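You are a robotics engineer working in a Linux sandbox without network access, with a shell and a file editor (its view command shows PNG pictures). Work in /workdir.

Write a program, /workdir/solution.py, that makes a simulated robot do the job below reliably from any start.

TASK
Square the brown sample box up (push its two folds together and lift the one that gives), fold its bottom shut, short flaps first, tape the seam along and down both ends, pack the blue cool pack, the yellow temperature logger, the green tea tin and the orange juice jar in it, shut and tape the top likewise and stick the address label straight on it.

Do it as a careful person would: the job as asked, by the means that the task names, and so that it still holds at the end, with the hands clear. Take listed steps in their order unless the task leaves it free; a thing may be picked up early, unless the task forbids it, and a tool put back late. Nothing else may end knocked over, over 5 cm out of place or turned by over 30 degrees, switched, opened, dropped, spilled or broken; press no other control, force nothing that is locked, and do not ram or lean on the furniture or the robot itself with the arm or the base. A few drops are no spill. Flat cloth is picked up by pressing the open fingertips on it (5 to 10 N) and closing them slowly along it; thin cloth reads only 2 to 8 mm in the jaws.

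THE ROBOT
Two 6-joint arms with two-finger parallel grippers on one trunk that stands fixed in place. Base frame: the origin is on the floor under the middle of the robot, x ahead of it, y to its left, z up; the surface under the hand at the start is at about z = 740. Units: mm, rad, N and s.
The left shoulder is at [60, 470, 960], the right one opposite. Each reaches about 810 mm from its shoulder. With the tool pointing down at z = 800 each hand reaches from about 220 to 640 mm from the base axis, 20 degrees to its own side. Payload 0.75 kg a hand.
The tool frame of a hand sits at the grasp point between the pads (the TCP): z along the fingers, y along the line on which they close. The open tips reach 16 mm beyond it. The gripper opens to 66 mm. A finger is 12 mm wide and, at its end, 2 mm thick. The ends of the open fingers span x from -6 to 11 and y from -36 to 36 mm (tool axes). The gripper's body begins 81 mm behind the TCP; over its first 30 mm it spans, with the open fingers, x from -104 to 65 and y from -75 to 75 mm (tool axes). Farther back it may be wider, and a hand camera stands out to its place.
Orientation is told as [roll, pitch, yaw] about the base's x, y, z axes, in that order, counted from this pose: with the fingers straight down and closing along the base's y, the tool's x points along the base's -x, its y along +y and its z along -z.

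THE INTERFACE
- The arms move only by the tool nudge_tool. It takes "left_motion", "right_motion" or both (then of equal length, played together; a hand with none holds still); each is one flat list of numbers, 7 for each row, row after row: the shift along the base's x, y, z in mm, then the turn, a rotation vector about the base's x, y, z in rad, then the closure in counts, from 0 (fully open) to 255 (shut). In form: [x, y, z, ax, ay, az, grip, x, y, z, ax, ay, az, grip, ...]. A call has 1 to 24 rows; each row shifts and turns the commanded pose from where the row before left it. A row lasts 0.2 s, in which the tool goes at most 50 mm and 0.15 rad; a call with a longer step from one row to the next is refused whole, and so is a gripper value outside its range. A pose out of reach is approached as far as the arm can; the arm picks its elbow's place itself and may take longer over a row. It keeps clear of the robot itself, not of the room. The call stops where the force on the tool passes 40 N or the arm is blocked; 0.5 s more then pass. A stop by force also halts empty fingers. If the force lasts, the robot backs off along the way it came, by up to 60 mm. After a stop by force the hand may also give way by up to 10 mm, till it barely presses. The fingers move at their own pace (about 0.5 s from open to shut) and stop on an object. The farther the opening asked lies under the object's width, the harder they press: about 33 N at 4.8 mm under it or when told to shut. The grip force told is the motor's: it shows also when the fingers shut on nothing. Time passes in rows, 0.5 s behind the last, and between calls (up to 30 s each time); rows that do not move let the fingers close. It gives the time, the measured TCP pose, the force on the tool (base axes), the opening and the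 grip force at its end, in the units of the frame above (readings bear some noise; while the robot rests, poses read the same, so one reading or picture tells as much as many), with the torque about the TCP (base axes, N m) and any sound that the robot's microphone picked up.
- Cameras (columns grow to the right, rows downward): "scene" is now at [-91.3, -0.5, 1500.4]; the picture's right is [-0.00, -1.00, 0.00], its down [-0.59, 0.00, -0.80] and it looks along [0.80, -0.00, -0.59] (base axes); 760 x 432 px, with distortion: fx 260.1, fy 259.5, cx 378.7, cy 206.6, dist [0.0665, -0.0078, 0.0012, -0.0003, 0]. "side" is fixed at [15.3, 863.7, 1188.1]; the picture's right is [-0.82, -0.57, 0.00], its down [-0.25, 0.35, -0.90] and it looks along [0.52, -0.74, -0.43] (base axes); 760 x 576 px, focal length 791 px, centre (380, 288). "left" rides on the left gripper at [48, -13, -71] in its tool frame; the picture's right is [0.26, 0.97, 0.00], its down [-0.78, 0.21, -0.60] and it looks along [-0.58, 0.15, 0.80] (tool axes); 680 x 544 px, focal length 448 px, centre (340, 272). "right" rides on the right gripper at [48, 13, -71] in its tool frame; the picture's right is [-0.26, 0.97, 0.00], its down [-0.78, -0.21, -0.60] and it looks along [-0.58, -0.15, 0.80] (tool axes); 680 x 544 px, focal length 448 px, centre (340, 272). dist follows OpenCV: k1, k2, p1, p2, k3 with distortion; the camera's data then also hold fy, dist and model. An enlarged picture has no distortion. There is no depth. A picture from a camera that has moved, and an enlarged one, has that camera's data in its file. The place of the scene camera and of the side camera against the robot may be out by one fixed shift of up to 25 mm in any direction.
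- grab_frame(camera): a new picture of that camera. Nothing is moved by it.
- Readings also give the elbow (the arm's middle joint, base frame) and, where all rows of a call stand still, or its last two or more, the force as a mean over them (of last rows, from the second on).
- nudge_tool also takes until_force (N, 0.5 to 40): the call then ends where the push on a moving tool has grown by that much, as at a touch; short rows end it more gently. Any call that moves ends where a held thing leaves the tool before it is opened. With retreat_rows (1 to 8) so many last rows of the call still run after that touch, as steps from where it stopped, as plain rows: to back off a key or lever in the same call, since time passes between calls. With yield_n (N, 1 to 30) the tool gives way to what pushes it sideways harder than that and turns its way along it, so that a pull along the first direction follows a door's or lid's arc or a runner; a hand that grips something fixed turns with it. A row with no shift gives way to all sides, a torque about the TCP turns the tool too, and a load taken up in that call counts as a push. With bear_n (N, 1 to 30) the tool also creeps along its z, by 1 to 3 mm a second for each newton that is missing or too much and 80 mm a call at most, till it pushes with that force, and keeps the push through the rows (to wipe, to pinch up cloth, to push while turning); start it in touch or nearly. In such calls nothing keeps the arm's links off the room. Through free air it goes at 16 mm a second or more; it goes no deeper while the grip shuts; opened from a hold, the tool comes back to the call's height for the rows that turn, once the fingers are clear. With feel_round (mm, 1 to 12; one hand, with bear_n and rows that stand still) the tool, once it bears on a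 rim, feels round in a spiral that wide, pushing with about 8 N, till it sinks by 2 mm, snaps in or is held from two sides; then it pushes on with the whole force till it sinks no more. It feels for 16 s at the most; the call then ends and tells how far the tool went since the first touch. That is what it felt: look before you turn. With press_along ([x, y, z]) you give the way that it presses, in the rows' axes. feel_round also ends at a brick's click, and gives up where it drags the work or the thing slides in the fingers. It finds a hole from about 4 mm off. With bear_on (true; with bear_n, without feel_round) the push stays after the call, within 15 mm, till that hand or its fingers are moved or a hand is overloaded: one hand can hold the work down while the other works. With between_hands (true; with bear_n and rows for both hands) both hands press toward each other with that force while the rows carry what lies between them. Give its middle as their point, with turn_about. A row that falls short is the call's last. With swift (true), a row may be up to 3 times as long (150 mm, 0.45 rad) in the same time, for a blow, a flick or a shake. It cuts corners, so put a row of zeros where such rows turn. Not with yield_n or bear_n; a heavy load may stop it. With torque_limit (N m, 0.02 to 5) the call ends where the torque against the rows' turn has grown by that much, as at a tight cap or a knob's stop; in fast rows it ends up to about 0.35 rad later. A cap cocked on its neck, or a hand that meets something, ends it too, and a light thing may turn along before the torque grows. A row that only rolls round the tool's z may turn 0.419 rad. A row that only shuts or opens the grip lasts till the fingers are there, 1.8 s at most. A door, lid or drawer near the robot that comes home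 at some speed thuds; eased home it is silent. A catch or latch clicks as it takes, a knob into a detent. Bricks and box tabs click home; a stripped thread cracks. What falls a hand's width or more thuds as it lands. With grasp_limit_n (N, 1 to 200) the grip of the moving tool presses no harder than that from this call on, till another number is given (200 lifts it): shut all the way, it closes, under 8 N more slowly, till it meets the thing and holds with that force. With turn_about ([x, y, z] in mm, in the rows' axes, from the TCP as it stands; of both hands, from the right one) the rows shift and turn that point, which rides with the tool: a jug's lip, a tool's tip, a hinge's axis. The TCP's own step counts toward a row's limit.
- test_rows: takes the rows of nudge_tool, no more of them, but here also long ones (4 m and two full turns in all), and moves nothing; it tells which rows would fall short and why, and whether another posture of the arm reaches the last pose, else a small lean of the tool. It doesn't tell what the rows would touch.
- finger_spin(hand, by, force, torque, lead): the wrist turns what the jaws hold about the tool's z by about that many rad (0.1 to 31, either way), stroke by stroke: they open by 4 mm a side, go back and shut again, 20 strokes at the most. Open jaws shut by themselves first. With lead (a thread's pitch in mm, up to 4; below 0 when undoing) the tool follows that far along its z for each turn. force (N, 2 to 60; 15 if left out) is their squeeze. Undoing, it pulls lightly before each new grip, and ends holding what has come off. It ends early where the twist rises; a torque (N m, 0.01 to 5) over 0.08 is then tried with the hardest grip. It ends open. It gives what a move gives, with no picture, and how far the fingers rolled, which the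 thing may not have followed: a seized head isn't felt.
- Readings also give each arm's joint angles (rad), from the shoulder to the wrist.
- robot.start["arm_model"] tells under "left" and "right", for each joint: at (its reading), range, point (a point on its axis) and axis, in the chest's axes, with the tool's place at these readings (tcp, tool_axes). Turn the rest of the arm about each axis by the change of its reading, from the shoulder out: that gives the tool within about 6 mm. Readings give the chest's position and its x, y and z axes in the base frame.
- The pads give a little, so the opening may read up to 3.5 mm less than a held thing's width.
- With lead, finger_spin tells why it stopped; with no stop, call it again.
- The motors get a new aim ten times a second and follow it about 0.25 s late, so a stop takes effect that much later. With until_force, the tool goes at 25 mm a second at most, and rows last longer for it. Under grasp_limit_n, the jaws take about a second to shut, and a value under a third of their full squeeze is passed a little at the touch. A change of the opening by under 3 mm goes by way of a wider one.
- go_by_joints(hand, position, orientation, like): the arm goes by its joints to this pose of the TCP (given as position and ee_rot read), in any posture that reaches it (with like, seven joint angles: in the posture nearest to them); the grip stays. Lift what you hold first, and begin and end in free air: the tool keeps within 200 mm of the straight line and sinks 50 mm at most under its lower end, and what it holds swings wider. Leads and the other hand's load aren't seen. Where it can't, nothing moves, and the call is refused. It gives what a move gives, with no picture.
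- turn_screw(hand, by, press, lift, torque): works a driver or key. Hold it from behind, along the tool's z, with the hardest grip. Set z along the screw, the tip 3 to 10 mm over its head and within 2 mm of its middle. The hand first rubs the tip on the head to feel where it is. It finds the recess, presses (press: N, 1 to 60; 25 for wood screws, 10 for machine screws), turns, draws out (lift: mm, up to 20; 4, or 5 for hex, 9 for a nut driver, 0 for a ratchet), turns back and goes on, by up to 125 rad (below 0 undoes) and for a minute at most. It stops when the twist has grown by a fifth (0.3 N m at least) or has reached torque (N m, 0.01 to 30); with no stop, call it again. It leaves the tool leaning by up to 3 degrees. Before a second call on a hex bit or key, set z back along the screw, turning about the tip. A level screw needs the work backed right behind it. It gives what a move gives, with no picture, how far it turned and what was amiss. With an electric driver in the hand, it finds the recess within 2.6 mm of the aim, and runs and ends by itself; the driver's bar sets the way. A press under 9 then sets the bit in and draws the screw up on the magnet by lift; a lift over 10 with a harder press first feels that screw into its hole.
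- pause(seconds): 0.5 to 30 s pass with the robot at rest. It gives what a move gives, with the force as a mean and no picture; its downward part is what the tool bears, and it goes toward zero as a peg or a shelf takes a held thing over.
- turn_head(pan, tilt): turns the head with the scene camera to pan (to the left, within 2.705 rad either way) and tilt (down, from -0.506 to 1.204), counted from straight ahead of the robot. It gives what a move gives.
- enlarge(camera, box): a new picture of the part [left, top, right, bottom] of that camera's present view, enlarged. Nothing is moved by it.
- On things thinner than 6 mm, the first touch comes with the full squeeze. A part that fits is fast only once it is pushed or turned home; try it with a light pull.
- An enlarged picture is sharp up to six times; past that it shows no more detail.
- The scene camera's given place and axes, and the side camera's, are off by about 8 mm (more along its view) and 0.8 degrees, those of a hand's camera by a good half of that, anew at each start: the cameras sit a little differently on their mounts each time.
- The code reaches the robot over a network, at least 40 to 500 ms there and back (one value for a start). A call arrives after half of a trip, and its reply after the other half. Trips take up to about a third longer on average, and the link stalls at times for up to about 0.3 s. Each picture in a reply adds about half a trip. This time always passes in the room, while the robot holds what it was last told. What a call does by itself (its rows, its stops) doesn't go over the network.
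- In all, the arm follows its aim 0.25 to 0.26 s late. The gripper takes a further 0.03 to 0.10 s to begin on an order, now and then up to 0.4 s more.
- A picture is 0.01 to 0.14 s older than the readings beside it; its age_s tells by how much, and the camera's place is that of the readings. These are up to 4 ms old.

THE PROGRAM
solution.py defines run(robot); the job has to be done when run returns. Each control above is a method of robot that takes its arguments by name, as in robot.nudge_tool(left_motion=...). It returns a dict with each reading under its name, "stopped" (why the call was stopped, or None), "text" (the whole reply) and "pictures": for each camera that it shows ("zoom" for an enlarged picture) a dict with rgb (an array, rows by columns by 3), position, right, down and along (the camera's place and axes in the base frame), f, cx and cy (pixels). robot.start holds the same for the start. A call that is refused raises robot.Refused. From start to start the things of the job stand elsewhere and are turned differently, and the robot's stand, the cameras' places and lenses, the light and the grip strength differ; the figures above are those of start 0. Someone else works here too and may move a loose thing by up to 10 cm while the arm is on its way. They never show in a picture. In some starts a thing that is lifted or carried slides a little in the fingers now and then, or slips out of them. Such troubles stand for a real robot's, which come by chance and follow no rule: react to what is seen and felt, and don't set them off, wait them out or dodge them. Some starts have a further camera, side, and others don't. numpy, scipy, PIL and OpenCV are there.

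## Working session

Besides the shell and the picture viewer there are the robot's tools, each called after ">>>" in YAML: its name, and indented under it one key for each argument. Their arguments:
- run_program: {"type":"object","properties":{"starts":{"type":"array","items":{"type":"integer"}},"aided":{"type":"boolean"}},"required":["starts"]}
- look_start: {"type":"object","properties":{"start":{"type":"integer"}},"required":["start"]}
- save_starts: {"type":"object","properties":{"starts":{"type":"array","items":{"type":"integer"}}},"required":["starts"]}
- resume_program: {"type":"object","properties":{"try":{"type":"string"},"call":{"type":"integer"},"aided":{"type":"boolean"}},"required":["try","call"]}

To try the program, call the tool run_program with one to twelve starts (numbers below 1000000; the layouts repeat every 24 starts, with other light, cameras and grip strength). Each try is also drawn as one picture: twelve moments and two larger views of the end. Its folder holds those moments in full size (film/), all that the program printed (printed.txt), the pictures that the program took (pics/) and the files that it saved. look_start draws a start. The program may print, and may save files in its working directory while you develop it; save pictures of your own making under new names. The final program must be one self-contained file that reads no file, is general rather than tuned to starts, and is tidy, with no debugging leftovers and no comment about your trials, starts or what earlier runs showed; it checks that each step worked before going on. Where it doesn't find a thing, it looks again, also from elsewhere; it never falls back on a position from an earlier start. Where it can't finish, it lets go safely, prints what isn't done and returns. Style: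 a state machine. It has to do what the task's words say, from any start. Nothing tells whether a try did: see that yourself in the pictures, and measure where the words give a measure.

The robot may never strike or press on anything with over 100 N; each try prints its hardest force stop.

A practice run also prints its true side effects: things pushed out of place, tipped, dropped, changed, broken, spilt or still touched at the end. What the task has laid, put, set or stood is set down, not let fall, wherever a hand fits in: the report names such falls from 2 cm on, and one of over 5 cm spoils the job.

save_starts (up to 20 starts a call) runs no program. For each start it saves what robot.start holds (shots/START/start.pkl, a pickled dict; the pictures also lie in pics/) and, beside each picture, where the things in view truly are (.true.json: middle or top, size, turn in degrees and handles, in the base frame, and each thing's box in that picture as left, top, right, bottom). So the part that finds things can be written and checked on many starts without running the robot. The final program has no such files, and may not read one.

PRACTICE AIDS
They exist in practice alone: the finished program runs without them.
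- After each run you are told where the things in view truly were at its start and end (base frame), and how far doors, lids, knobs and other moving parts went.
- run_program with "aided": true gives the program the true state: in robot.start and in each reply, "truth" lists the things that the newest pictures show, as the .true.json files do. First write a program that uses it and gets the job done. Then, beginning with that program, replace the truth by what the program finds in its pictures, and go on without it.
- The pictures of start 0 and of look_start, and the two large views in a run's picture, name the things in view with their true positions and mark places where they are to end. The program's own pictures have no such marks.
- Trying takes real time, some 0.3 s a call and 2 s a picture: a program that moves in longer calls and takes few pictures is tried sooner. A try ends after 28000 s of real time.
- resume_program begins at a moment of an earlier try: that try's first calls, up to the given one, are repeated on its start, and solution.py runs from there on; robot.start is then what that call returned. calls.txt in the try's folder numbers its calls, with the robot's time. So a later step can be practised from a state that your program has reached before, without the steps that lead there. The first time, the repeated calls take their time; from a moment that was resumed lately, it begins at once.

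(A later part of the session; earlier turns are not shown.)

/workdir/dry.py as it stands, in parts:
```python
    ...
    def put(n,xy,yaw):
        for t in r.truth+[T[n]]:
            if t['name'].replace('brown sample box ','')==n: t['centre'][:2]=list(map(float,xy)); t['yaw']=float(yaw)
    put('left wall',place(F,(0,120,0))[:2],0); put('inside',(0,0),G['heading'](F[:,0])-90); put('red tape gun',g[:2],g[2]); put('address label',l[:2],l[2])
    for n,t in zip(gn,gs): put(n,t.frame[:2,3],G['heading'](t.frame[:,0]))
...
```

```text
truly, at the start (base frame, mm): brown sample box middle [485.0, 94.0, 742.0], turned -96.0 degrees; blue cool pack middle [628.0, 291.0, 752.0], turned 127.0 degrees; brown sample box inside top [441.0, 98.0, 828.0], turned -96.0 degrees; yellow temperature logger middle [437.0, 331.0, 750.0], turned -32.0 degrees; green tea tin middle [387.0, 452.0, 760.0], turned 54.0 degrees; orange juice jar middle [355.0, 304.0, 770.0], turned 97.0 degrees; address label middle [562.0, -473.0, 815.0], turned -97.0 degrees; brown sample box back bottom flap middle [376.0, -66.0, 752.0], turned to 0.0 degrees (shut 90.0, open 0.0); brown sample box right bottom flap middle [376.0, -102.0, 745.0], turned to -0.0 degrees (shut 90.0, open 0.0); brown sample box back wall middle [469.0, -75.0, 752.0], turned to 178.0 degrees (shut 90.0, open 0.0); brown sample box front bottom flap middle [392.0, 103.0, 742.0], turned to 0.0 degrees (shut 90.0, open 0.0); brown sample box left bottom flap middle [399.0, 137.0, 749.0], turned to 0.0 degrees (shut 90.0, open 0.0); brown sample box back top flap middle [562.0, -84.0, 752.0], turned to 0.0 degrees (shut 90.0, open 0.0); brown sample box left wall middle [489.0, 129.0, 749.0], turned to 2.0 degrees (shut 90.0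, open 0.0); red tape gun middle [449.0, -302.0, 769.0], turned 10.0 degrees; brown sample box front top flap middle [579.0, 85.0, 742.0], turned to 0.0 degrees (shut 90.0, open 0.0)
truly, at the end (base frame, mm): brown sample box middle [430.0, 39.0, 792.0], turned -34.0 degrees; blue cool pack middle [378.0, -37.0, 759.0], turned 145.0 degrees; brown sample box inside top [381.0, -33.0, 748.0], turned -34.0 degrees; yellow temperature logger middle [375.0, -41.0, 781.0], turned -37.0 degrees; green tea tin middle [413.0, 16.0, 763.0], turned -141.0 degrees; orange juice jar middle [345.0, -84.0, 774.0], turned 56.0 degrees; address label middle [353.0, -69.0, 845.0], turned -123.0 degrees; red tape gun middle [450.0, -303.0, 769.0], turned 10.0 degrees; label feeder middle [588.0, -476.0, 777.0], turned -97.0 degrees
truly, parts that move: brown sample box back bottom flap turns from 90 (shut) to 0 (open) degrees: 0 at the start, 0 to 90.3 on the way, 90 at the end; brown sample box right bottom flap turns from 90 (shut) to 0 (open) degrees: -0 at the start, -0 to 158.7 on the way, 89.7 at the end; brown sample box back wall turns from 90 (shut) to 0 (open) degrees: 178 at the start, 45 to 178 on the way, 89.8 at the end; brown sample box front bottom flap turns from 90 (shut) to 0 (open) degrees: 0 at the start, 0 to 90.3 on the way, 90 at the end; brown sample box left bottom flap turns from 90 (shut) to 0 (open) degrees: 0 at the start, 0 to 159.2 on the way, 89.7 at the end; brown sample box back top flap turns from 90 (shut) to 0 (open) degrees: 0 at the start, -71.4 to 90.3 on the way, 90.3 at the end; brown sample box left wall turns from 90 (shut) to 0 (open) degrees: 2 at the start, 2 to 135 on the way, 90.2 at the end; brown sample box front top flap turns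 from 90 (shut) to 0 (open) degrees: 0 at the start, -71.3 to 90.3 on the way, 90.2 at the end
hang q 0.88 b 60 askew -6.7
label q 1.0 [-2.9 -1.   0.9]
The parcel is done.
ended in done top call 549 TQ r tape t far 10.3;
real 794 cpu 35

start 1205: the program ran to its end; ended at 1032 s after 512 calls; force stops 0; side effects: none; picture: runs/082_start1205/film.png
truly, at the start (base frame, mm): brown sample box middle [456.0, 127.0, 742.0], turned -107.0 degrees; blue cool pack middle [644.0, 384.0, 752.0], turned 5.0 degrees; brown sample box inside top [413.0, 140.0, 828.0], turned -107.0 degrees; yellow temperature logger middle [482.0, 451.0, 750.0], turned -67.0 degrees; green tea tin middle [386.0, 446.0, 760.0], turned 140.0 degrees; orange juice jar middle [402.0, 350.0, 770.0], turned -39.0 degrees; address label middle [485.0, -493.0, 815.0], turned -71.0 degrees; brown sample box back bottom flap middle [317.0, -9.0, 752.0], turned to 0.0 degrees (shut 90.0, open 0.0); brown sample box back wall middle [407.0, -36.0, 752.0], turned to 178.0 degrees (shut 90.0, open 0.0); brown sample box right bottom flap middle [311.0, -44.0, 745.0], turned to -0.0 degrees (shut 90.0, open 0.0); brown sample box back top flap middle [497.0, -63.0, 752.0], turned to 0.0 degrees (shut 90.0, open 0.0); brown sample box front bottom flap middle [366.0, 154.0, 742.0], turned to 0.0 degrees (shut 90.0, open 0.0); brown sample box left bottom flap middle [380.0, 186.0, 749.0], turned to 0.0 degrees (shut 90.0, open 0.0); brown sample box left wall middle [466.0, 161.0, 749.0], turned to 2.0 degrees (shut 90.0, open 0.0); brown sample box front top flap middle [546.0, 100.0, 742.0], turned to 0.0 degrees (shut 90.0, open 0.0); brown sample box left top flap middle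 [552.0, 135.0, 749.0], turned to 0.0 degrees (shut 90.0, open 0.0)
truly, at the end (base frame, mm): brown sample box middle [398.0, 55.0, 792.0], turned -33.0 degrees; blue cool pack middle [346.0, -23.0, 759.0], turned -33.0 degrees; brown sample box inside top [351.0, -17.0, 748.0], turned -33.0 degrees; yellow temperature logger middle [345.0, -26.0, 781.0], turned 146.0 degrees; green tea tin middle [382.0, 31.0, 763.0], turned -57.0 degrees; orange juice jar middle [317.0, -71.0, 774.0], turned 147.0 degrees; address label middle [327.0, -56.0, 845.0], turned -124.0 degrees; label feeder middle [509.0, -485.0, 777.0], turned -71.0 degrees
truly, parts that move: brown sample box back bottom flap turns from 90 (shut) to 0 (open) degrees: 0 at the start, 0 to 90.4 on the way, 90 at the end; brown sample box back wall turns from 90 (shut) to 0 (open) degrees: 178 at the start, 45 to 178 on the way, 90 at the end; brown sample box right bottom flap turns from 90 (shut) to 0 (open) degrees: -0 at the start, -0 to 158.8 on the way, 89.7 at the end; brown sample box back top flap turns from 90 (shut) to 0 (open) degrees: 0 at the start, -70.9 to 90.4 on the way, 90.3 at the end; brown sample box front bottom flap turns from 90 (shut) to 0 (open) degrees: 0 at the start, 0 to 90.4 on the way, 90 at the end; brown sample box left bottom flap turns from 90 (shut) to 0 (open) degrees: 0 at the start, 0 to 158.7 on the way, 89.7 at the end; brown sample box left wall turns from 90 (shut) to 0 (open) degrees: 2 at the start, 2 to 135 on the way, 90 at the end; brown sample box front top flap turns from 90 (shut) to 0 (open) degrees: 0 at the start, -67.7 to 90.4 on the way, 90.2 at the end
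hang q 0.84 b 45 askew -2.3
label q 1.0 [ 0.3 -0.3 -0.7]
The parcel is done.
ended in done top call 512
real 764 cpu 33

start 1207: the program ran to its end; ended at 1011 s after 521 calls; force stops 0; side effects: none; picture: runs/082_start1207/film.png
truly, at the start (base frame, mm): brown sample box middle [414.0, 61.0, 742.0], turned -83.0 degrees; blue cool pack middle [502.0, 464.0, 752.0], turned -8.0 degrees; brown sample box inside top [369.0, 55.0, 828.0], turned -83.0 degrees; yellow temperature logger middle [430.0, 342.0, 750.0], turned 27.0 degrees; green tea tin middle [346.0, 442.0, 760.0], turned 80.0 degrees; orange juice jar middle [470.0, 251.0, 770.0], turned -173.0 degrees; address label middle [384.0, -498.0, 815.0], turned -83.0 degrees; brown sample box back bottom flap middle [341.0, -120.0, 752.0], turned to 0.0 degrees (shut 90.0, open 0.0); brown sample box front bottom flap middle [320.0, 49.0, 742.0], turned to 0.0 degrees (shut 90.0, open 0.0); brown sample box left bottom flap middle [320.0, 84.0, 749.0], turned to 0.0 degrees (shut 90.0, open 0.0); brown sample box back wall middle [435.0, -108.0, 752.0], turned to 178.0 degrees (shut 90.0, open 0.0); brown sample box left wall middle [409.0, 95.0, 749.0], turned to 2.0 degrees (shut 90.0, open 0.0); brown sample box left top flap middle [498.0, 107.0, 749.0], turned to 0.0 degrees (shut 90.0, open 0.0); brown sample box back top flap middle [528.0, -96.0, 752.0], turned to 0.0 degrees (shut 90.0, open 0.0); brown sample box front top flap middle [507.0, 72.0, 742.0], turned to 0.0 degrees (shut 90.0, open 0.0); red tape gun middle [407.0, -305.0, 769.0], turned 2.0 degrees
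truly, at the end (base frame, mm): brown sample box middle [408.0, 52.0, 792.0], turned -33.0 degrees; blue cool pack middle [357.0, -26.0, 759.0], turned -33.0 degrees; brown sample box inside top [360.0, -20.0, 748.0], turned -33.0 degrees; yellow temperature logger middle [356.0, -28.0, 781.0], turned 146.0 degrees; green tea tin middle [392.0, 28.0, 763.0], turned -120.0 degrees; orange juice jar middle [327.0, -74.0, 774.0], turned 146.0 degrees; address label middle [336.0, -57.0, 845.0], turned -124.0 degrees; label feeder middle [410.0, -494.0, 777.0], turned -83.0 degrees; red tape gun middle [411.0, -301.0, 769.0], turned 1.0 degrees
truly, parts that move: brown sample box back bottom flap turns from 90 (shut) to 0 (open) degrees: 0 at the start, 0 to 90.3 on the way, 90 at the end; brown sample box front bottom flap turns from 90 (shut) to 0 (open) degrees: 0 at the start, 0 to 90.3 on the way, 90 at the end; brown sample box left bottom flap turns from 90 (shut) to 0 (open) degrees: 0 at the start, 0 to 158.8 on the way, 89.7 at the end; brown sample box back wall turns from 90 (shut) to 0 (open) degrees: 178 at the start, 45 to 178 on the way, 90.1 at the end; brown sample box left wall turns from 90 (shut) to 0 (open) degrees: 2 at the start, 2 to 135 on the way, 89.9 at the end; brown sample box left top flap turns from 90 (shut) to 0 (open) degrees: 0 at the start, 0 to 158.8 on the way, 90 at the end; brown sample box back top flap turns from 90 (shut) to 0 (open) degrees: 0 at the start, -69.1 to 90.3 on the way, 90.3 at the end; brown sample box front top flap turns from 90 (shut) to 0 (open) degrees: 0 at the start, -67.3 to 90.3 on the way, 90.2 at the end
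hang q 0.90 b 60 askew -1.0
label q 1.0 [-0.4  1.4 -0.3]
The parcel is done.
ended in done top call 521
real 792 cpu 35

start 1209: the program ran to its end; ended at 1048 s after 578 calls; force stops 0; side effects: none; picture: runs/082_start1209/film.png
truly, at the start (base frame, mm): brown sample box middle [380.0, 17.0, 742.0], turned -94.0 degrees; blue cool pack middle [487.0, 307.0, 752.0], turned 177.0 degrees; brown sample box inside top [336.0, 20.0, 828.0], turned -94.0 degrees; yellow temperature logger middle [428.0, 439.0, 750.0], turned 36.0 degrees; green tea tin middle [298.0, 250.0, 760.0], turned 47.0 degrees; orange juice jar middle [451.0, 192.0, 770.0], turned 19.0 degrees; address label middle [454.0, -576.0, 815.0], turned -57.0 degrees; brown sample box back wall middle [368.0, -153.0, 752.0], turned to 178.0 degrees (shut 90.0, open 0.0); brown sample box back bottom flap middle [274.0, -146.0, 752.0], turned to 0.0 degrees (shut 90.0, open 0.0); brown sample box back top flap middle [461.0, -160.0, 752.0], turned to 0.0 degrees (shut 90.0, open 0.0); brown sample box front bottom flap middle [287.0, 24.0, 742.0], turned to 0.0 degrees (shut 90.0, open 0.0); brown sample box left wall middle [383.0, 52.0, 749.0], turned to 2.0 degrees (shut 90.0, open 0.0); brown sample box left bottom flap middle [293.0, 58.0, 749.0], turned to 0.0 degrees (shut 90.0, open 0.0); brown sample box front top flap middle [474.0, 10.0, 742.0], turned to 0.0 degrees (shut 90.0, open 0.0); brown sample box left top flap middle [472.0, 45.0, 749.0], turned to 0.0 degrees (shut 90.0, open 0.0); red tape gun middle [511.0, -348.0, 769.0], turned -11.0 degrees
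truly, at the end (base frame, mm): brown sample box middle [402.0, 47.0, 792.0], turned -34.0 degrees; blue cool pack middle [349.0, -28.0, 759.0], turned 145.0 degrees; brown sample box inside top [353.0, -25.0, 748.0], turned -34.0 degrees; yellow temperature logger middle [347.0, -30.0, 781.0], turned 145.0 degrees; green tea tin middle [385.0, 24.0, 763.0], turned -119.0 degrees; orange juice jar middle [318.0, -77.0, 774.0], turned 55.0 degrees; address label middle [325.0, -63.0, 845.0], turned -125.0 degrees; label feeder middle [476.0, -562.0, 777.0], turned -57.0 degrees; red tape gun middle [513.0, -348.0, 769.0], turned -9.0 degrees
truly, parts that move: brown sample box back wall turns from 90 (shut) to 0 (open) degrees: 178 at the start, 45.2 to 178 on the way, 90 at the end; brown sample box back bottom flap turns from 90 (shut) to 0 (open) degrees: 0 at the start, 0 to 90.4 on the way, 90 at the end; brown sample box back top flap turns from 90 (shut) to 0 (open) degrees: 0 at the start, -70.7 to 90.4 on the way, 90.3 at the end; brown sample box front bottom flap turns from 90 (shut) to 0 (open) degrees: 0 at the start, 0 to 90.4 on the way, 90 at the end; brown sample box left wall turns from 90 (shut) to 0 (open) degrees: 2 at the start, 2 to 134.8 on the way, 90 at the end; brown sample box left bottom flap turns from 90 (shut) to 0 (open) degrees: 0 at the start, 0 to 158.5 on the way, 89.7 at the end; brown sample box front top flap turns from 90 (shut) to 0 (open) degrees: 0 at the start, -68.5 to 90.4 on the way, 90.2 at the end; brown sample box left top flap turns from 90 (shut) to 0 (open) degrees: 0 at the start, 0 to 159.1 on the way, 90 at the end
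353 Trouble in pack: stopped in row 8 (left hand): the held thing left the tool
363 Trouble in check_packed: the juice jar is not in the box
hang q 0.86 b 44 askew -2.2
label q 1.0 [-2.4 -2.  -1.2]
The parcel is done.
ended in done top call 578
real 831 cpu 40

start 1210: the program ran to its end; ended at 931 s after 524 calls; force stops 0; side effects: none; picture: runs/082_start1210/film.png
truly, at the start (base frame, mm): brown sample box middle [400.0, 33.0, 742.0], turned -76.0 degrees; blue cool pack middle [594.0, 260.0, 752.0], turned 79.0 degrees; brown sample box inside top [356.0, 23.0, 828.0], turned -76.0 degrees; yellow temperature logger middle [446.0, 345.0, 750.0], turned 122.0 degrees; green tea tin middle [291.0, 262.0, 760.0], turned -93.0 degrees; orange juice jar middle [383.0, 221.0, 770.0], turned 175.0 degrees; address label middle [435.0, -540.0, 815.0], turned -90.0 degrees; brown sample box back bottom flap middle [349.0, -154.0, 752.0], turned to 0.0 degrees (shut 90.0, open 0.0); brown sample box front bottom flap middle [309.0, 11.0, 742.0], turned to 0.0 degrees (shut 90.0, open 0.0); brown sample box back wall middle [440.0, -132.0, 752.0], turned to 178.0 degrees (shut 90.0, open 0.0); brown sample box left bottom flap middle [304.0, 46.0, 749.0], turned to 0.0 degrees (shut 90.0, open 0.0); brown sample box left wall middle [391.0, 67.0, 749.0], turned to 2.0 degrees (shut 90.0, open 0.0); brown sample box back top flap middle [531.0, -110.0, 752.0], turned to 0.0 degrees (shut 90.0, open 0.0); brown sample box front top flap middle [491.0, 55.0, 742.0], turned to 0.0 degrees (shut 90.0, open 0.0); brown sample box left top flap middle [479.0, 89.0, 749.0], turned to 0.0 degrees (shut 90.0, open 0.0); red tape gun middle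 [485.0, -348.0, 769.0], turned -6.0 degrees
truly, at the end (base frame, mm): brown sample box middle [399.0, 48.0, 792.0], turned -35.0 degrees; blue cool pack middle [345.0, -30.0, 759.0], turned 145.0 degrees; brown sample box inside top [349.0, -23.0, 748.0], turned -35.0 degrees; yellow temperature logger middle [347.0, -32.0, 781.0], turned 141.0 degrees; green tea tin middle [383.0, 24.0, 763.0], turned 44.0 degrees; orange juice jar middle [314.0, -76.0, 774.0], turned 145.0 degrees; address label middle [322.0, -59.0, 845.0], turned -124.0 degrees; label feeder middle [461.0, -541.0, 777.0], turned -90.0 degrees; red tape gun middle [488.0, -349.0, 769.0], turned -7.0 degrees
truly, parts that move: brown sample box back bottom flap turns from 90 (shut) to 0 (open) degrees: 0 at the start, 0 to 90.3 on the way, 90 at the end; brown sample box front bottom flap turns from 90 (shut) to 0 (open) degrees: 0 at the start, 0 to 90.3 on the way, 90 at the end; brown sample box back wall turns from 90 (shut) to 0 (open) degrees: 178 at the start, 45 to 178 on the way, 90.2 at the end; brown sample box left bottom flap turns from 90 (shut) to 0 (open) degrees: 0 at the start, 0 to 158.4 on the way, 89.7 at the end; brown sample box left wall turns from 90 (shut) to 0 (open) degrees: 2 at the start, 2 to 135 on the way, 89.8 at the end; brown sample box back top flap turns from 90 (shut) to 0 (open) degrees: 0 at the start, -73.5 to 90.3 on the way, 90.3 at the end; brown sample box front top flap turns from 90 (shut) to 0 (open) degrees: 0 at the start, -68 to 90.3 on the way, 90.2 at the end; brown sample box left top flap turns from 90 (shut) to 0 (open) degrees: 0 at the start, 0 to 158.7 on the way, 90 at the end
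hang q 0.86 b 60 askew 0.4
label q 1.0 [-2.3  0.4  0.4]
The parcel is done.
ended in done top call 524
real 756 cpu 35

start 1215: the program ran to its end; ended at 1050 s after 549 calls; force stops 0; side effects: none; picture: runs/082_start1215/film.png
truly, at the start (base frame, mm): brown sample box middle [433.0, 133.0, 742.0], turned -79.0 degrees; blue cool pack middle [486.0, 399.0, 752.0], turned -65.0 degrees; brown sample box inside top [389.0, 124.0, 828.0], turned -79.0 degrees; yellow temperature logger middle [694.0, 358.0, 750.0], turned -162.0 degrees; green tea tin middle [391.0, 453.0, 760.0], turned 7.0 degrees; orange juice jar middle [503.0, 520.0, 770.0], turned -28.0 degrees; address label middle [397.0, -409.0, 815.0], turned -114.0 degrees; brown sample box back bottom flap middle [375.0, -52.0, 752.0], turned to 0.0 degrees (shut 90.0, open 0.0); brown sample box front bottom flap middle [341.0, 115.0, 742.0], turned to 0.0 degrees (shut 90.0, open 0.0); brown sample box left bottom flap middle [338.0, 150.0, 749.0], turned to 0.0 degrees (shut 90.0, open 0.0); brown sample box right bottom flap middle [385.0, -85.0, 745.0], turned to -0.0 degrees (shut 90.0, open 0.0); brown sample box back wall middle [467.0, -33.0, 752.0], turned to 178.0 degrees (shut 90.0, open 0.0); brown sample box left wall middle [426.0, 168.0, 749.0], turned to 2.0 degrees (shut 90.0, open 0.0); brown sample box right wall middle [474.0, -68.0, 745.0], turned to 2.0 degrees (shut 90.0, open 0.0); brown sample box back top flap middle [558.0, -14.0, 752.0], turned to 0.0 degrees (shut 90.0, open 0.0); brown sample box front top flap middle [525.0, 152.0, 742.0], turned to 0.0 degrees (shut 90.0, open 0.0)
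truly, at the end (base frame, mm): brown sample box middle [443.0, 72.0, 792.0], turned -44.0 degrees; blue cool pack middle [380.0, 4.0, 759.0], turned -44.0 degrees; brown sample box inside top [384.0, 9.0, 748.0], turned -44.0 degrees; yellow temperature logger middle [377.0, 3.0, 781.0], turned 135.0 degrees; green tea tin middle [423.0, 52.0, 763.0], turned 160.0 degrees; orange juice jar middle [340.0, -37.0, 774.0], turned 136.0 degrees; address label middle [352.0, -25.0, 845.0], turned -133.0 degrees; label feeder middle [420.0, -419.0, 777.0], turned -114.0 degrees
truly, parts that move: brown sample box back bottom flap turns from 90 (shut) to 0 (open) degrees: 0 at the start, 0 to 90.3 on the way, 90 at the end; brown sample box front bottom flap turns from 90 (shut) to 0 (open) degrees: 0 at the start, 0 to 90.3 on the way, 90 at the end; brown sample box left bottom flap turns from 90 (shut) to 0 (open) degrees: 0 at the start, 0 to 158.7 on the way, 89.7 at the end; brown sample box right bottom flap turns from 90 (shut) to 0 (open) degrees: -0 at the start, -0 to 159.1 on the way, 89.7 at the end; brown sample box back wall turns from 90 (shut) to 0 (open) degrees: 178 at the start, 45 to 178 on the way, 89.9 at the end; brown sample box left wall turns from 90 (shut) to 0 (open) degrees: 2 at the start, 2 to 135 on the way, 90.1 at the end; brown sample box right wall turns from 90 (shut) to 0 (open) degrees: 2 at the start, 2 to 135 on the way, 90.1 at the end; brown sample box back top flap turns from 90 (shut) to 0 (open) degrees: 0 at the start, -71.4 to 90.4 on the way, 90.3 at the end
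hang q 0.85 b 75 askew -0.5
label q 1.0 [-0.2 -0.9  0.5]
The parcel is done.
ended in done top call 549 TQ r tape b near 10.7; r tape t far 10.8; r tape t near 10.2;
real 805 cpu 39

start 1217: the program ran to its end; ended at 1190 s after 617 calls; force stops 0; side effects: none; picture: runs/082_start1217/film.png
truly, at the start (base frame, mm): brown sample box middle [451.0, 75.0, 742.0], turned -96.0 degrees; blue cool pack middle [580.0, 315.0, 752.0], turned 75.0 degrees; brown sample box inside top [407.0, 79.0, 828.0], turned -96.0 degrees; yellow temperature logger middle [391.0, 275.0, 750.0], turned -92.0 degrees; green tea tin middle [413.0, 361.0, 760.0], turned -170.0 degrees; orange juice jar middle [476.0, 282.0, 770.0], turned -148.0 degrees; address label middle [499.0, -524.0, 815.0], turned -94.0 degrees; brown sample box back bottom flap middle [341.0, -85.0, 752.0], turned to 0.0 degrees (shut 90.0, open 0.0); brown sample box right bottom flap middle [342.0, -120.0, 745.0], turned to -0.0 degrees (shut 90.0, open 0.0); brown sample box back wall middle [435.0, -94.0, 752.0], turned to 178.0 degrees (shut 90.0, open 0.0); brown sample box back top flap middle [528.0, -103.0, 752.0], turned to 0.0 degrees (shut 90.0, open 0.0); red tape gun middle [431.0, -296.0, 769.0], turned 10.0 degrees; brown sample box front bottom flap middle [358.0, 84.0, 742.0], turned to 0.0 degrees (shut 90.0, open 0.0); brown sample box left bottom flap middle [365.0, 119.0, 749.0], turned to 0.0 degrees (shut 90.0, open 0.0); brown sample box left wall middle [454.0, 110.0, 749.0], turned to 2.0 degrees (shut 90.0, open 0.0); brown sample box front top flap middle [544.0, 66.0, 742.0], turned to 0.0 degrees (shut 90.0, open 0.0)
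truly, at the end (base frame, mm): brown sample box middle [433.0, 43.0, 792.0], turned -42.0 degrees; blue cool pack middle [370.0, -30.0, 759.0], turned 136.0 degrees; brown sample box inside top [374.0, -21.0, 748.0], turned -42.0 degrees; yellow temperature logger middle [368.0, -32.0, 781.0], turned -46.0 degrees; green tea tin middle [411.0, 19.0, 763.0], turned -23.0 degrees; orange juice jar middle [331.0, -67.0, 774.0], turned 48.0 degrees; address label middle [343.0, -53.0, 845.0], turned -132.0 degrees; label feeder middle [525.0, -525.0, 777.0], turned -94.0 degrees; red tape gun middle [435.0, -288.0, 769.0], turned 10.0 degrees
truly, parts that move: brown sample box back bottom flap turns from 90 (shut) to 0 (open) degrees: 0 at the start, 0 to 90.3 on the way, 90 at the end; brown sample box right bottom flap turns from 90 (shut) to 0 (open) degrees: -0 at the start, -0 to 158.4 on the way, 89.7 at the end; brown sample box back wall turns from 90 (shut) to 0 (open) degrees: 178 at the start, 45 to 178 on the way, 89.7 at the end; brown sample box back top flap turns from 90 (shut) to 0 (open) degrees: 0 at the start, -70.5 to 90.3 on the way, 90.3 at the end; brown sample box front bottom flap turns from 90 (shut) to 0 (open) degrees: 0 at the start, 0 to 90.3 on the way, 90 at the end; brown sample box left bottom flap turns from 90 (shut) to 0 (open) degrees: 0 at the start, 0 to 158.6 on the way, 89.7 at the end; brown sample box left wall turns from 90 (shut) to 0 (open) degrees: 2 at the start, 2 to 135 on the way, 90.3 at the end; brown sample box front top flap turns from 90 (shut) to 0 (open) degrees: 0 at the start, -67.3 to 90.3 on the way, 90.1 at the end
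157 Trouble in take_gun: stopped in row 13 (right hand): the held thing left the tool
170 Trouble in check_tape: the seam is not taped
515 Trouble in return_gun: stopped in row 12 (right hand): the held thing left the tool
hang q 0.83 b 45 askew -0.9
label q 1.0 [-1.8  0.9  0.2]
The parcel is done.
ended in done top call 617
real 903 cpu 40

start 1222: the program ran to its end; ended at 1281 s after 640 calls; force stops 2, the hardest at 44 N; side effects: none; picture: runs/082_start1222/film.png
truly, at the start (base frame, mm): brown sample box middle [351.0, 118.0, 742.0], turned -76.0 degrees; blue cool pack middle [614.0, 90.0, 752.0], turned -85.0 degrees; brown sample box inside top [308.0, 108.0, 828.0], turned -76.0 degrees; yellow temperature logger middle [424.0, 437.0, 750.0], turned 12.0 degrees; green tea tin middle [374.0, 322.0, 760.0], turned -105.0 degrees; orange juice jar middle [296.0, 336.0, 770.0], turned 8.0 degrees; address label middle [454.0, -511.0, 815.0], turned -70.0 degrees; brown sample box back wall middle [391.0, -47.0, 752.0], turned to 178.0 degrees (shut 90.0, open 0.0); brown sample box back bottom flap middle [300.0, -69.0, 752.0], turned to 0.0 degrees (shut 90.0, open 0.0); brown sample box back top flap middle [483.0, -25.0, 752.0], turned to 0.0 degrees (shut 90.0, open 0.0); brown sample box front bottom flap middle [260.0, 96.0, 742.0], turned to 0.0 degrees (shut 90.0, open 0.0); brown sample box left wall middle [343.0, 152.0, 749.0], turned to 2.0 degrees (shut 90.0, open 0.0); brown sample box left bottom flap middle [256.0, 131.0, 749.0], turned to 0.0 degrees (shut 90.0, open 0.0); red tape gun middle [472.0, -248.0, 769.0], turned 21.0 degrees; brown sample box left top flap middle [430.0, 173.0, 749.0], turned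 to 0.0 degrees (shut 90.0, open 0.0); brown sample box front top flap middle [443.0, 140.0, 742.0], turned to 0.0 degrees (shut 90.0, open 0.0)
truly, at the end (base frame, mm): brown sample box middle [422.0, 54.0, 792.0], turned -43.0 degrees; blue cool pack middle [358.0, -16.0, 759.0], turned -44.0 degrees; brown sample box inside top [363.0, -9.0, 748.0], turned -43.0 degrees; yellow temperature logger middle [357.0, -16.0, 781.0], turned -44.0 degrees; green tea tin middle [404.0, 33.0, 763.0], turned 39.0 degrees; orange juice jar middle [321.0, -57.0, 774.0], turned -43.0 degrees; address label middle [336.0, -40.0, 845.0], turned -132.0 degrees; label feeder middle [479.0, -502.0, 777.0], turned -70.0 degrees; red tape gun middle [473.0, -249.0, 769.0], turned 21.0 degrees
truly, parts that move: brown sample box back wall turns from 90 (shut) to 0 (open) degrees: 178 at the start, 45 to 178 on the way, 89.7 at the end; brown sample box back bottom flap turns from 90 (shut) to 0 (open) degrees: 0 at the start, 0 to 90.3 on the way, 90 at the end; brown sample box back top flap turns from 90 (shut) to 0 (open) degrees: 0 at the start, -70.8 to 90.4 on the way, 90.3 at the end; brown sample box front bottom flap turns from 90 (shut) to 0 (open) degrees: 0 at the start, 0 to 90.3 on the way, 90 at the end; brown sample box left wall turns from 90 (shut) to 0 (open) degrees: 2 at the start, 2 to 135 on the way, 90.3 at the end; brown sample box left bottom flap turns from 90 (shut) to 0 (open) degrees: 0 at the start, 0 to 158.9 on the way, 89.7 at the end; brown sample box left top flap turns from 90 (shut) to 0 (open) degrees: 0 at the start, 0 to 159 on the way, 90 at the end; brown sample box front top flap turns from 90 (shut) to 0 (open) degrees: 0 at the start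, -70.1 to 90.4 on the way, 90.2 at the end
356 Trouble in pack: the tea tin does not go down into the box
362 Trouble in put_back: stopped in row 13 (left hand): the force on the tool passed its limit at 40 N
369 Trouble in check_packed: the tea tin is not in the box
374 Trouble in put_back: stopped in row 13 (left hand): the force on the tool passed its limit at 44 N
hang q 0.90 b 60 askew 0.4
label q 1.0 [-0.3  3.7  0.6]
The parcel is done.
ended in done top call 640
real 930 cpu 40

start 1223: the program ran to its end; ended at 1094 s after 554 calls; force stops 0; side effects: none; picture: runs/082_start1223/film.png
truly, at the start (base frame, mm): brown sample box middle [385.0, 104.0, 742.0], turned -70.0 degrees; blue cool pack middle [559.0, 427.0, 752.0], turned 155.0 degrees; brown sample box inside top [343.0, 89.0, 828.0], turned -70.0 degrees; yellow temperature logger middle [646.0, 229.0, 750.0], turned 32.0 degrees; green tea tin middle [308.0, 325.0, 760.0], turned -1.0 degrees; orange juice jar middle [316.0, 433.0, 770.0], turned 53.0 degrees; address label middle [448.0, -493.0, 815.0], turned -92.0 degrees; brown sample box back bottom flap middle [354.0, -87.0, 752.0], turned to 0.0 degrees (shut 90.0, open 0.0); brown sample box back wall middle [442.0, -56.0, 752.0], turned to 178.0 degrees (shut 90.0, open 0.0); brown sample box front bottom flap middle [296.0, 73.0, 742.0], turned to 0.0 degrees (shut 90.0, open 0.0); brown sample box left bottom flap middle [288.0, 107.0, 749.0], turned to 0.0 degrees (shut 90.0, open 0.0); brown sample box left wall middle [373.0, 137.0, 749.0], turned to 2.0 degrees (shut 90.0, open 0.0); brown sample box back top flap middle [530.0, -24.0, 752.0], turned to 0.0 degrees (shut 90.0, open 0.0); brown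 sample box front top flap middle [473.0, 136.0, 742.0], turned to 0.0 degrees (shut 90.0, open 0.0); brown sample box left top flap middle [458.0, 168.0, 749.0], turned to 0.0 degrees (shut 90.0, open 0.0); red tape gun middle [442.0, -296.0, 769.0], turned -1.0 degrees
truly, at the end (base frame, mm): brown sample box middle [407.0, 44.0, 792.0], turned -43.0 degrees; blue cool pack middle [345.0, -26.0, 759.0], turned 137.0 degrees; brown sample box inside top [348.0, -19.0, 748.0], turned -43.0 degrees; yellow temperature logger middle [346.0, -25.0, 781.0], turned -44.0 degrees; green tea tin middle [388.0, 23.0, 763.0], turned -36.0 degrees; orange juice jar middle [303.0, -63.0, 774.0], turned -133.0 degrees; address label middle [318.0, -50.0, 845.0], turned -132.0 degrees; label feeder middle [474.0, -493.0, 777.0], turned -92.0 degrees; red tape gun middle [442.0, -297.0, 769.0], turned -1.0 degrees
truly, parts that move: brown sample box back bottom flap turns from 90 (shut) to 0 (open) degrees: 0 at the start, 0 to 90.3 on the way, 90 at the end; brown sample box back wall turns from 90 (shut) to 0 (open) degrees: 178 at the start, 45 to 178 on the way, 89.8 at the end; brown sample box front bottom flap turns from 90 (shut) to 0 (open) degrees: 0 at the start, 0 to 90.3 on the way, 90 at the end; brown sample box left bottom flap turns from 90 (shut) to 0 (open) degrees: 0 at the start, 0 to 159 on the way, 89.7 at the end; brown sample box left wall turns from 90 (shut) to 0 (open) degrees: 2 at the start, 2 to 135 on the way, 90.2 at the end; brown sample box back top flap turns from 90 (shut) to 0 (open) degrees: 0 at the start, -73.4 to 90.3 on the way, 90.3 at the end; brown sample box front top flap turns from 90 (shut) to 0 (open) degrees: 0 at the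 start, -68.6 to 90.3 on the way, 90.2 at the end; brown sample box left top flap turns from 90 (shut) to 0 (open) degrees: 0 at the start, 0 to 159 on the way, 90 at the end
hang q 0.91 b 45 askew 0.5
label q 1.0 [-1.4  1.8  1.5]
The parcel is done.
ended in done top call 554
real 838 cpu 35
```

```bash
cd /workdir; pkill -f drysyn; sed -i "s/if t\['name'\].replace('brown sample box ','')==n: t/if 'centre' in t and t['name'].replace('brown sample box ','')==n: t/; s/put('inside',(0,0),G\['heading'\](F\[:,0\])-90)/[t.update(yaw=G['heading'](F[:,0])-90) for t in r.truth+[T['inside']] if t['name'].endswith('inside')]/" dry.py; SYN=1 ./dry.py 0 | cut -c1-250; nohup ./drysyn 1 2 3 4 > /tmp/syn1.txt 2>&1 &
cd /workdir; awk '/== pack/{n++} n>=3 && n<=4' runs/082_start1222/notes.txt | cut -c1-170 | head -32; ./lg 082_1222 338 376 | cut -c1-110; ./tw 082_1222 338 380 'green tea tin' | cut -c1-100 | awk 'NR%2==0'
```

```text
L [483,164,-19] [520,-292,11] [565,-396,3] [571,435,179] [333,443,17] [386,556,-57] [480,533,57]
ROOM tape gun 94 -26
ROOM tape gun 123 -25
The parcel is done.
ended in done top call 483 TQ r square_up l far 10.9; r tape t near 10.9;
dry ok 483 calls 877 s
== pack top call 334 t 659 cpu 26
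  335 see tea tin q 0.91  [368.2 323.6] 2.8 [0.] true off [ 1.6 -0.6 20. ] yaw -18.0 tilt 0
  M 335 room tea tin box 152 others 31 ease 0.26
  337 see tea tin q 1.00  [367.8 322.3] 1.8 [0.] true off [ 2.1  0.7 20. ] yaw -17.0 tilt 0
  M 339 shows tea tin 1.00 true off [ 2.1  0.7 20. ] yaw -17.0 tilt 0
  345 see box q 0.91  [376.2   2.6] -1.4 [ 88.8 -31.8 -31.1  -0.1   0.1] br[87.7 -1.7 -0.5] ba[-86.5   3.6  -0.5] le[  2.1 122.5  -0.5] bbf=90 btf=-34 bw=89 fbf=90 ftf=-3
  T 356 pack the tea tin does not go down into the box
  ! 362 ['stopped in row 13 (left hand): the force on the tool passed its limit at 40 N (the readings are from after the stop); the commanded pose is now the measured one
  T 362 put_back stopped in row 13 (left hand): the force on the tool passed its limit at 40 N (the readings are from after the stop); the commanded pose is now the measu
== check_packed top call 363 t 718 cpu 27
  M 365 in box [1606, 1971, 0, 1008]
  M 367 in box [1760, 2053, 0, 768]
  M 369 in box [934, 1709, 0, 1695]
  T 369 check_packed the tea tin is not in the box
  ! 374 ['stopped in row 13 (left hand): the force on the tool passed its limit at 44 N (the readings are from after the stop); the commanded pose is now the measured one
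  T 374 put_back stopped in row 13 (left hand): the force on the tool passed its limit at 44 N (the readings are from after the stop); the commanded pose is now the measu
== set_upright top call 375 t 740 cpu 27
  376 see tea tin q 0.90  [384.9 294.2] 0.7 [0.] true off [ 0.9 -0.2 20. ] yaw -24.9 tilt 0
== pack top call 381 t 749 cpu 28
  382 see tea tin q 0.92  [384.7 295. ] 0.5 [0.] true off [ 1.1 -1.1 20. ] yaw -24.7 tilt 0
  M 382 room tea tin box 120 others 29 ease 0.25
  384 see tea tin q 0.89  [384.2 293.5] 0.1 [0.] true off [ 1.6  0.5 20. ] yaw -24.3 tilt 0
  M 386 shows tea tin 0.88 true off [ 1.6  0.5 20. ] yaw -24.3 tilt 0
  392 see box q 0.90  [386.6 -52.2] -1.9 [ 88.2 -34.5 -35.    1.   -0.8] br[86.2 -1.1 -0.5] ba[-87.    3.6  -0.5] le[  0.3 123.3  -0.5] bbf=90 btf=-34 bw=89 fbf=90 ftf=-3
  394 see box q 0.91  [386.4 -52.3] -1.8 [ 88.  -35.1 -35.2   0.9  -0.7] br[86.3 -1.3 -0.5] ba[-86.9   3.9  -0.5] le[  0.8 123.4  -0.5] bbf=90 btf=-34 bw=89 fbf=90 ftf=-3
== check_packed top call 407 t 794 cpu 29
  M 409 in box [1373, 1107, 1988, 0]
338 665 l tip [381.3 329.9 782.4] off [ 0.3 -0.6 -2.4] r[-0.1  0.   0. ] F[ 1.7 -0.4  3. ] w66 q4 1.16 | r tip
340 667 l tip [362.8 319.3 750.6] off [-1.2 -0.6  0.5] r[-0.2  0.1 -0. ] F[ 1.7 -1.4  2.3] w66 q4 1.05 | r tip
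341 669 l tip [362.9 319.  750.2] off [-1.1 -0.9  0. ] r[-0.   0.1  0.3] F[-1.5  0.6  5.9] w50 q4 1.05 | r tip
342 672 l tip [364.7 319.5 861.9] off [ 0.7 -0.4  1.7] r[0.2 0.  0.2] F[ 0.5 -0.9 -5. ] w50 q4 1.33 | r tip [ 
344 679 l tip [443.   68.7 954.2] off [ 1.  -0.9  1.9] r[-0.5 -0.  -0.3] F[-0.2  0.3  1.5] w50 q4 0.88 | r tip
346 682 l tip [431.2  -2.1 830. ] off [-1.7 -1.7  0.6] r[-0.  -0.2  0. ] F[-3.5  7.3  0.9] w50 q4 0.75 | r tip
347 683 l tip [432.7  -1.1 828.8] off [-0.2 -0.7 -0.6] r[-0.1  0.1 -0.1] F[-4.7  4.7  0.7] w50 q4 0.75 | r tip
348 685 l tip [442.8  -0.6 811.2] off [ 0.9 -0.1  1.9] r[-0.1  0.3  0.4] F[-6.1  7.6  1.1] w50 q4 0.73 | r tip
349 687 l tip [443.1   1.9 783.2] off [1.2 2.4 0.9] r[-0.2  0.1  0.4] F[-0.2 -0.7  1.4] w50 q4 0.67 | r tip [ 
350 688 l tip [444.8   0.6 774.9] off [ 2.9  1.1 10.5] r[-0.2 -0.3  0.1] F[-7.   9.3 11.1] w50 q4 0.65 | r tip
351 690 l tip [445.3   0.9 800.6] off [-1.4  1.6 -8.8] r[0.8 0.6 0.3] F[-1.5  1.  -3.6] w50 q4 0.73 | r tip [ 
352 692 l tip [447.4  -0.4 783.3] off [0.7 0.3 0.9] r[-0.2  0.1  0.1] F[ 0.4 -1.8  2.6] w50 q4 0.68 | r tip [ 
353 693 l tip [448.9  -1.7 775.1] off [ 2.2 -1.  10.7] r[-0.5 -0.4 -0. ] F[-4.2  4.5 10.3] w50 q4 0.65 | r tip
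354 695 l tip [451.    0.1 804. ] off [-0.5  0.8 -5.4] r[0.4 0.4 0.3] F[-4.   3.6 -3.5] w50 q4 0.73 | r tip [ 
355 697 l tip [452.7   0.4 785.1] off [1.2 1.2 2.7] r[-0.1  0.   0.1] F[-0.1 -0.6  2.4] w50 q4 0.68 | r tip [ 
356 698 l tip [454.1  -1.  774.7] off [ 2.6 -0.3 10.3] r[-0.3 -0.6 -0.1] F[-5.8  6.  10.8] w50 q4 0.66 | r tip
357 701 l tip [454.2  -1.3 774.7] off [ 2.7 -0.6 10.3] r[-0.3 -0.6 -0.1] F[-5.3  5.  11.8] w50 q4 0.66 | r tip
358 704 l tip [453.1   1.8 930.1] off [ 1.6  2.6 -4.3] r[0.6 0.7 0.5] F[ 1.5 -0.4 -4.5] w50 q4 1.03 | r tip [ 
360 712 l tip [359.  323.3 860.8] off [0.7 2.  0.6] r[-0.  -0.4  0.1] F[0.  0.4 0.9] w50 q4 1.31 | r tip [ 299
361 713 l tip [358.7 321.8 860.1] off [ 0.4  0.4 -0.1] r[-0.1  0.1 -0.1] F[-5.2  1.7  0. ] w50 q4 1.31 | r tip
362 716 l tip [359.  318.3 765.3] off [-0.2 -0.4  0.3] r[-0.   0.   0.1] F[ 2.5 -1.6 -3.5] w50 q4 1.07 | r tip
363 718 l tip [358.9 319.3 765.3] off [-0.2  0.7  0.3] r[0.1 0.1 0. ] F[ 3.3 -0.8 -3.3] w50 q4 1.07 | r tip [ 
364 721 l tip [ 372.8   21.2 1008.1] off [ 0.8 -1.9  7.3] r[-0.5 -0.1 -0. ] F[ 1.3 -0.7 -2.8] w66 q4 1.06 | r 
366 723 l tip [ 320.9   25.8 1002.8] off [-1.1  1.4  2. ] r[0.  0.1 0.1] F[ 4.1 -8.   1.4] w66 q4 1.05 | r tip
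368 725 l tip [422.1  23.6 999. ] off [ 0.1  1.7 -1.8] r[0.3 0.1 0. ] F[-3.9  4.8 -0.2] w66 q4 1.07 | r tip [ 
370 728 l tip [422.5  23.6 998.9] off [ 0.5  1.7 -1.9] r[0.2 0.2 0.1] F[-2.8  3.2  0.7] w66 q4 1.07 | r tip [ 
371 730 l tip [ 420.6   21.9 1071.2] off [-1.4 -0.   0.3] r[-0.3 -0.2  0.1] F[-5.9  7.9 -4.4] w66 q4 1.30 | r 
372 734 l tip [357.4 320.6 860.6] off [-0.9 -0.7  0.4] r[ 0.   0.1 -0.1] F[ 6.  -1.6 -3.5] w66 q4 1.31 | r tip
373 735 l tip [358.  321.4 860.4] off [-0.3  0.   0.3] r[-0.3 -0.1 -0.2] F[ 6.  -2.3 -0.6] w66 q4 1.31 | r tip
374 738 l tip [366.2 314.7 780.2] off [-0.2 -0.3 -0.1] r[0.  0.2 0.1] F[1.1 1.4 6.4] w66 q4 1.08 | r tip [ 303
375 740 l tip [366.5 314.7 780.3] off [ 0.  -0.4  0. ] r[-0.2 -0.  -0.1] F[-1.5  1.3  4.6] w66 q4 1.08 | r tip
339 grab_ 0 bbf=90 btf=-34 bw=89 fbf=90 ftf=-31 lbf=90 lw=91 |  tin [374, 322, 760] yaw -105 tilt 0 
341 nudge 669 bbf=90 btf=-34 bw=89 fbf=90 ftf=-31 lbf=90 lw=91 |  tin [374, 321, 760] yaw -104 tilt 
343 nudge 676 bbf=90 btf=-34 bw=89 fbf=90 ftf=-31 lbf=90 lw=91 |  tin [472, 211, 963] yaw -23 tilt 2
345 enlar 0 bbf=90 btf=-34 bw=89 fbf=90 ftf=-31 lbf=90 lw=91 |  tin [446, 68, 953] yaw 35 tilt 38 
347 nudge 683 bbf=90 fbf=90 ftf=-31 lbf=90 lw=91 rbf=90 rw=91 |  tin [435, -2, 829] yaw 35 tilt 38 
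349 nudge 687 bbf=90 bw=89 fbf=90 ftf=-31 lbf=90 lw=91 rbf=90 rw=91 |  tin [445, 0, 783] yaw 36 tilt
351 nudge 690 bbf=90 bw=89 fbf=90 ftf=-31 lbf=90 lw=91 rbf=90 rw=91 |  tin [447, -1, 800] yaw 35 til
353 nudge 693 bbf=90 bw=89 fbf=90 ftf=-31 lbf=90 lw=91 rbf=90 rw=91 |  tin [451, -3, 775] yaw 36 til
355 nudge 697 bbf=90 bw=89 fbf=90 ftf=-31 lbf=90 lw=91 rbf=90 rw=91 |  tin [454, -1, 785] yaw 36 til
357 nudge 701 bbf=90 bw=89 fbf=90 ftf=-31 lbf=90 lw=91 rbf=90 rw=91 |  tin [456, -3, 775] yaw 36 til
359 nudge 708 bbf=90 btf=-34 bw=89 fbf=90 ftf=-31 lbf=90 lw=91 |  tin [486, 212, 939] yaw -37 tilt 1
361 nudge 713 bbf=90 btf=-34 bw=89 fbf=90 ftf=-31 lbf=90 lw=91 |  tin [367, 322, 859] yaw -97 tilt 3
363 pause 718 bbf=90 btf=-34 bw=89 fbf=90 ftf=-31 lbf=90 lw=91 |  tin [367, 319, 769] yaw -99 tilt 2
365 grab_ 0 bbf=90 btf=-34 bw=89 fbf=90 ftf=-31 lbf=90 ltf=1 lw=91 |  tin [381, 299, 760] yaw -113 t
367 grab_ 0 bbf=90 btf=-34 bw=89 ftf=-31 lbf=90 ltf=1 lw=91 rw=91 |  tin [381, 299, 760] yaw -113 ti
369 grab_ 0 bbf=90 btf=-34 bw=89 fbf=90 ftf=-31 lbf=90 ltf=1 lw=91 |  tin [381, 299, 760] yaw -113 t
371 nudge 730 btf=-34 bw=89 fbf=90 ftf=-31 lbf=90 ltf=1 lw=91 rw=91 |  tin [381, 299, 760] yaw -113 
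373 nudge 735 bbf=90 btf=-34 bw=89 fbf=90 ftf=-31 lbf=90 ltf=1 lw=91 |  tin [381, 299, 760] yaw -113
375 pause 740 bbf=90 btf=-34 bw=89 fbf=90 ftf=-31 lbf=90 ltf=1 lw=91 |  tin [390, 293, 760] yaw -114
377 enlar 0 bbf=90 btf=-34 bw=89 fbf=90 ftf=-31 lbf=90 ltf=1 lw=91 |  tin [390, 293, 760] yaw -114 t
379 grab_ 0 bbf=90 btf=-34 bw=89 fbf=90 ftf=-31 lbf=90 ltf=1 lw=91 |  tin [390, 293, 760] yaw -114 t
```

```bash
cd /workdir && ./tw 082_1222 340 346 'green tea tin' | sed 's/bbf.*|//' ; grep -n -B8 -A3 "T 298" runs/082_start1201/notes.txt | cut -c1-130; ./lg 082_1201 292 300 | cut -c1-100;  ./tw 082_1201 292 300 'yellow temperature logger' | sed 's/bbf.*|//'; sed -n '296,300p' runs/082_start1201/calls.txt | cut -c1-150
```

```text
340 nudge 667   tin [374, 322, 760] yaw -105 tilt 0 
341 nudge 669   tin [374, 321, 760] yaw -104 tilt 0 
342 nudge 672   tin [373, 320, 860] yaw -96 tilt 38 
343 nudge 676   tin [472, 211, 963] yaw -23 tilt 21 
344 nudge 679   tin [446, 68, 954] yaw 36 tilt 38 
345 enlar 0   tin [446, 68, 953] yaw 35 tilt 38 
346 nudge 682   tin [433, -3, 830] yaw 36 tilt 38 
116-== check_packed top call 285 t 606 cpu 23
117-  M 287 in box [4149, 0, 0, 0]
118-== pack top call 288 t 612 cpu 23
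119-  289 see temperature logger q 1.00  [330.1 525.6] 30.8  true off [ 4.3 -0.9 10. ] yaw -1.0 tilt 0
120-  M 289 room temperature logger box 259 others 56 ease 0.07
121-  292 see temperature logger q 1.00  [332.8 527.1] 30.7  true off [ 1.2 -0.8 10. ] yaw -0.9 tilt 0
122-  M 296 shows temperature logger 1.00 true off [ 1.2 -0.8 10. ] yaw -0.9 tilt 0
123-  ! 298 ['stopped in row 1 (left hand): the force on the tool passed its limit at 40 N (the readings are from after the stop);
124:  T 298 pack stopped in row 1 (left hand): the force on the tool passed its limit at 40 N (the readings are from after the sto
125-== check_packed top call 302 t 638 cpu 23
126-  M 304 in box [4103, 0, 0, 0]
127-  M 306 in box [4083, 0, 0, 0]
293 622 l tip [320.2 521.4 778.3] off [-2.3  0.4 -2.9] r[-0.1  0.7  0.2] F[-4.1 -1.1  2.4] w66 q4 0.
294 623 l tip [326.  520.6 783.2] off [ 3.5 -0.4  2. ] r[-0.1 -0.9 -0. ] F[ 1.6  0.8 -3. ] w66 q4 0.
295 625 l tip [322.4 521.3 782.5] off [-0.2  0.3  1.3] r[0.2 0.1 0.1] F[-0.6  1.8  0.3] w66 q4 0.21 
297 627 l tip [332.1 528.4 741.2] off [-2.1  0.4 -2.4] r[-0.5  0.4  0.9] F[-11.5  -4.1  11.3] w66 q4
298 628 l tip [331.4 530.9 741.2] off [0.8 0.3 0.2] r[ 0.1 -0.1  0.1] F[-0.4  1.8  4.9] w52 q4 0.15 
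299 631 l tip [331.6 530.9 741.3] off [0.9 0.3 0.3] r[ 0.1 -0.  -0.2] F[-3.   1.2  2.1] w52 q4 0.15 
300 634 l tip [331.6 528.7 911.7] off [ 0.9 -1.9  0.7] r[-0.2 -0.4 -0.3] F[ 0.8 -0.7 -4.5] w62 q4 0.
292 grab_ 0 lbf=90 lw=90 | gger [332, 525, 750] yaw -150 tilt 0 
293 nudge 622 lbf=90 lw=90 | gger [332, 525, 750] yaw -150 tilt 0 
294 nudge 623 lbf=90 lw=90 | gger [332, 525, 750] yaw -150 tilt 0 
295 nudge 625 lbf=90 lw=90 | gger [332, 525, 750] yaw -150 tilt 0 
296 grab_ 0 lbf=90 lw=90 | gger [332, 525, 750] yaw -150 tilt 0 
297 nudge 627 lbf=90 lw=90 | gger [332, 525, 750] yaw -150 tilt 0 
298 nudge 628 lbf=90 lw=90 | gger [330, 528, 750] yaw -149 tilt 0 
299 nudge 631 lbf=90 lw=90 | gger [330, 528, 750] yaw -149 tilt 0 
300 nudge 634 lw=90 | gger [330, 528, 750] yaw -149 tilt 0 
296 625.1 s grab_frame
297 627.2 s nudge_tool
298 628.3 s nudge_tool
299 630.6 s nudge_tool
300 634.5 s nudge_tool
```

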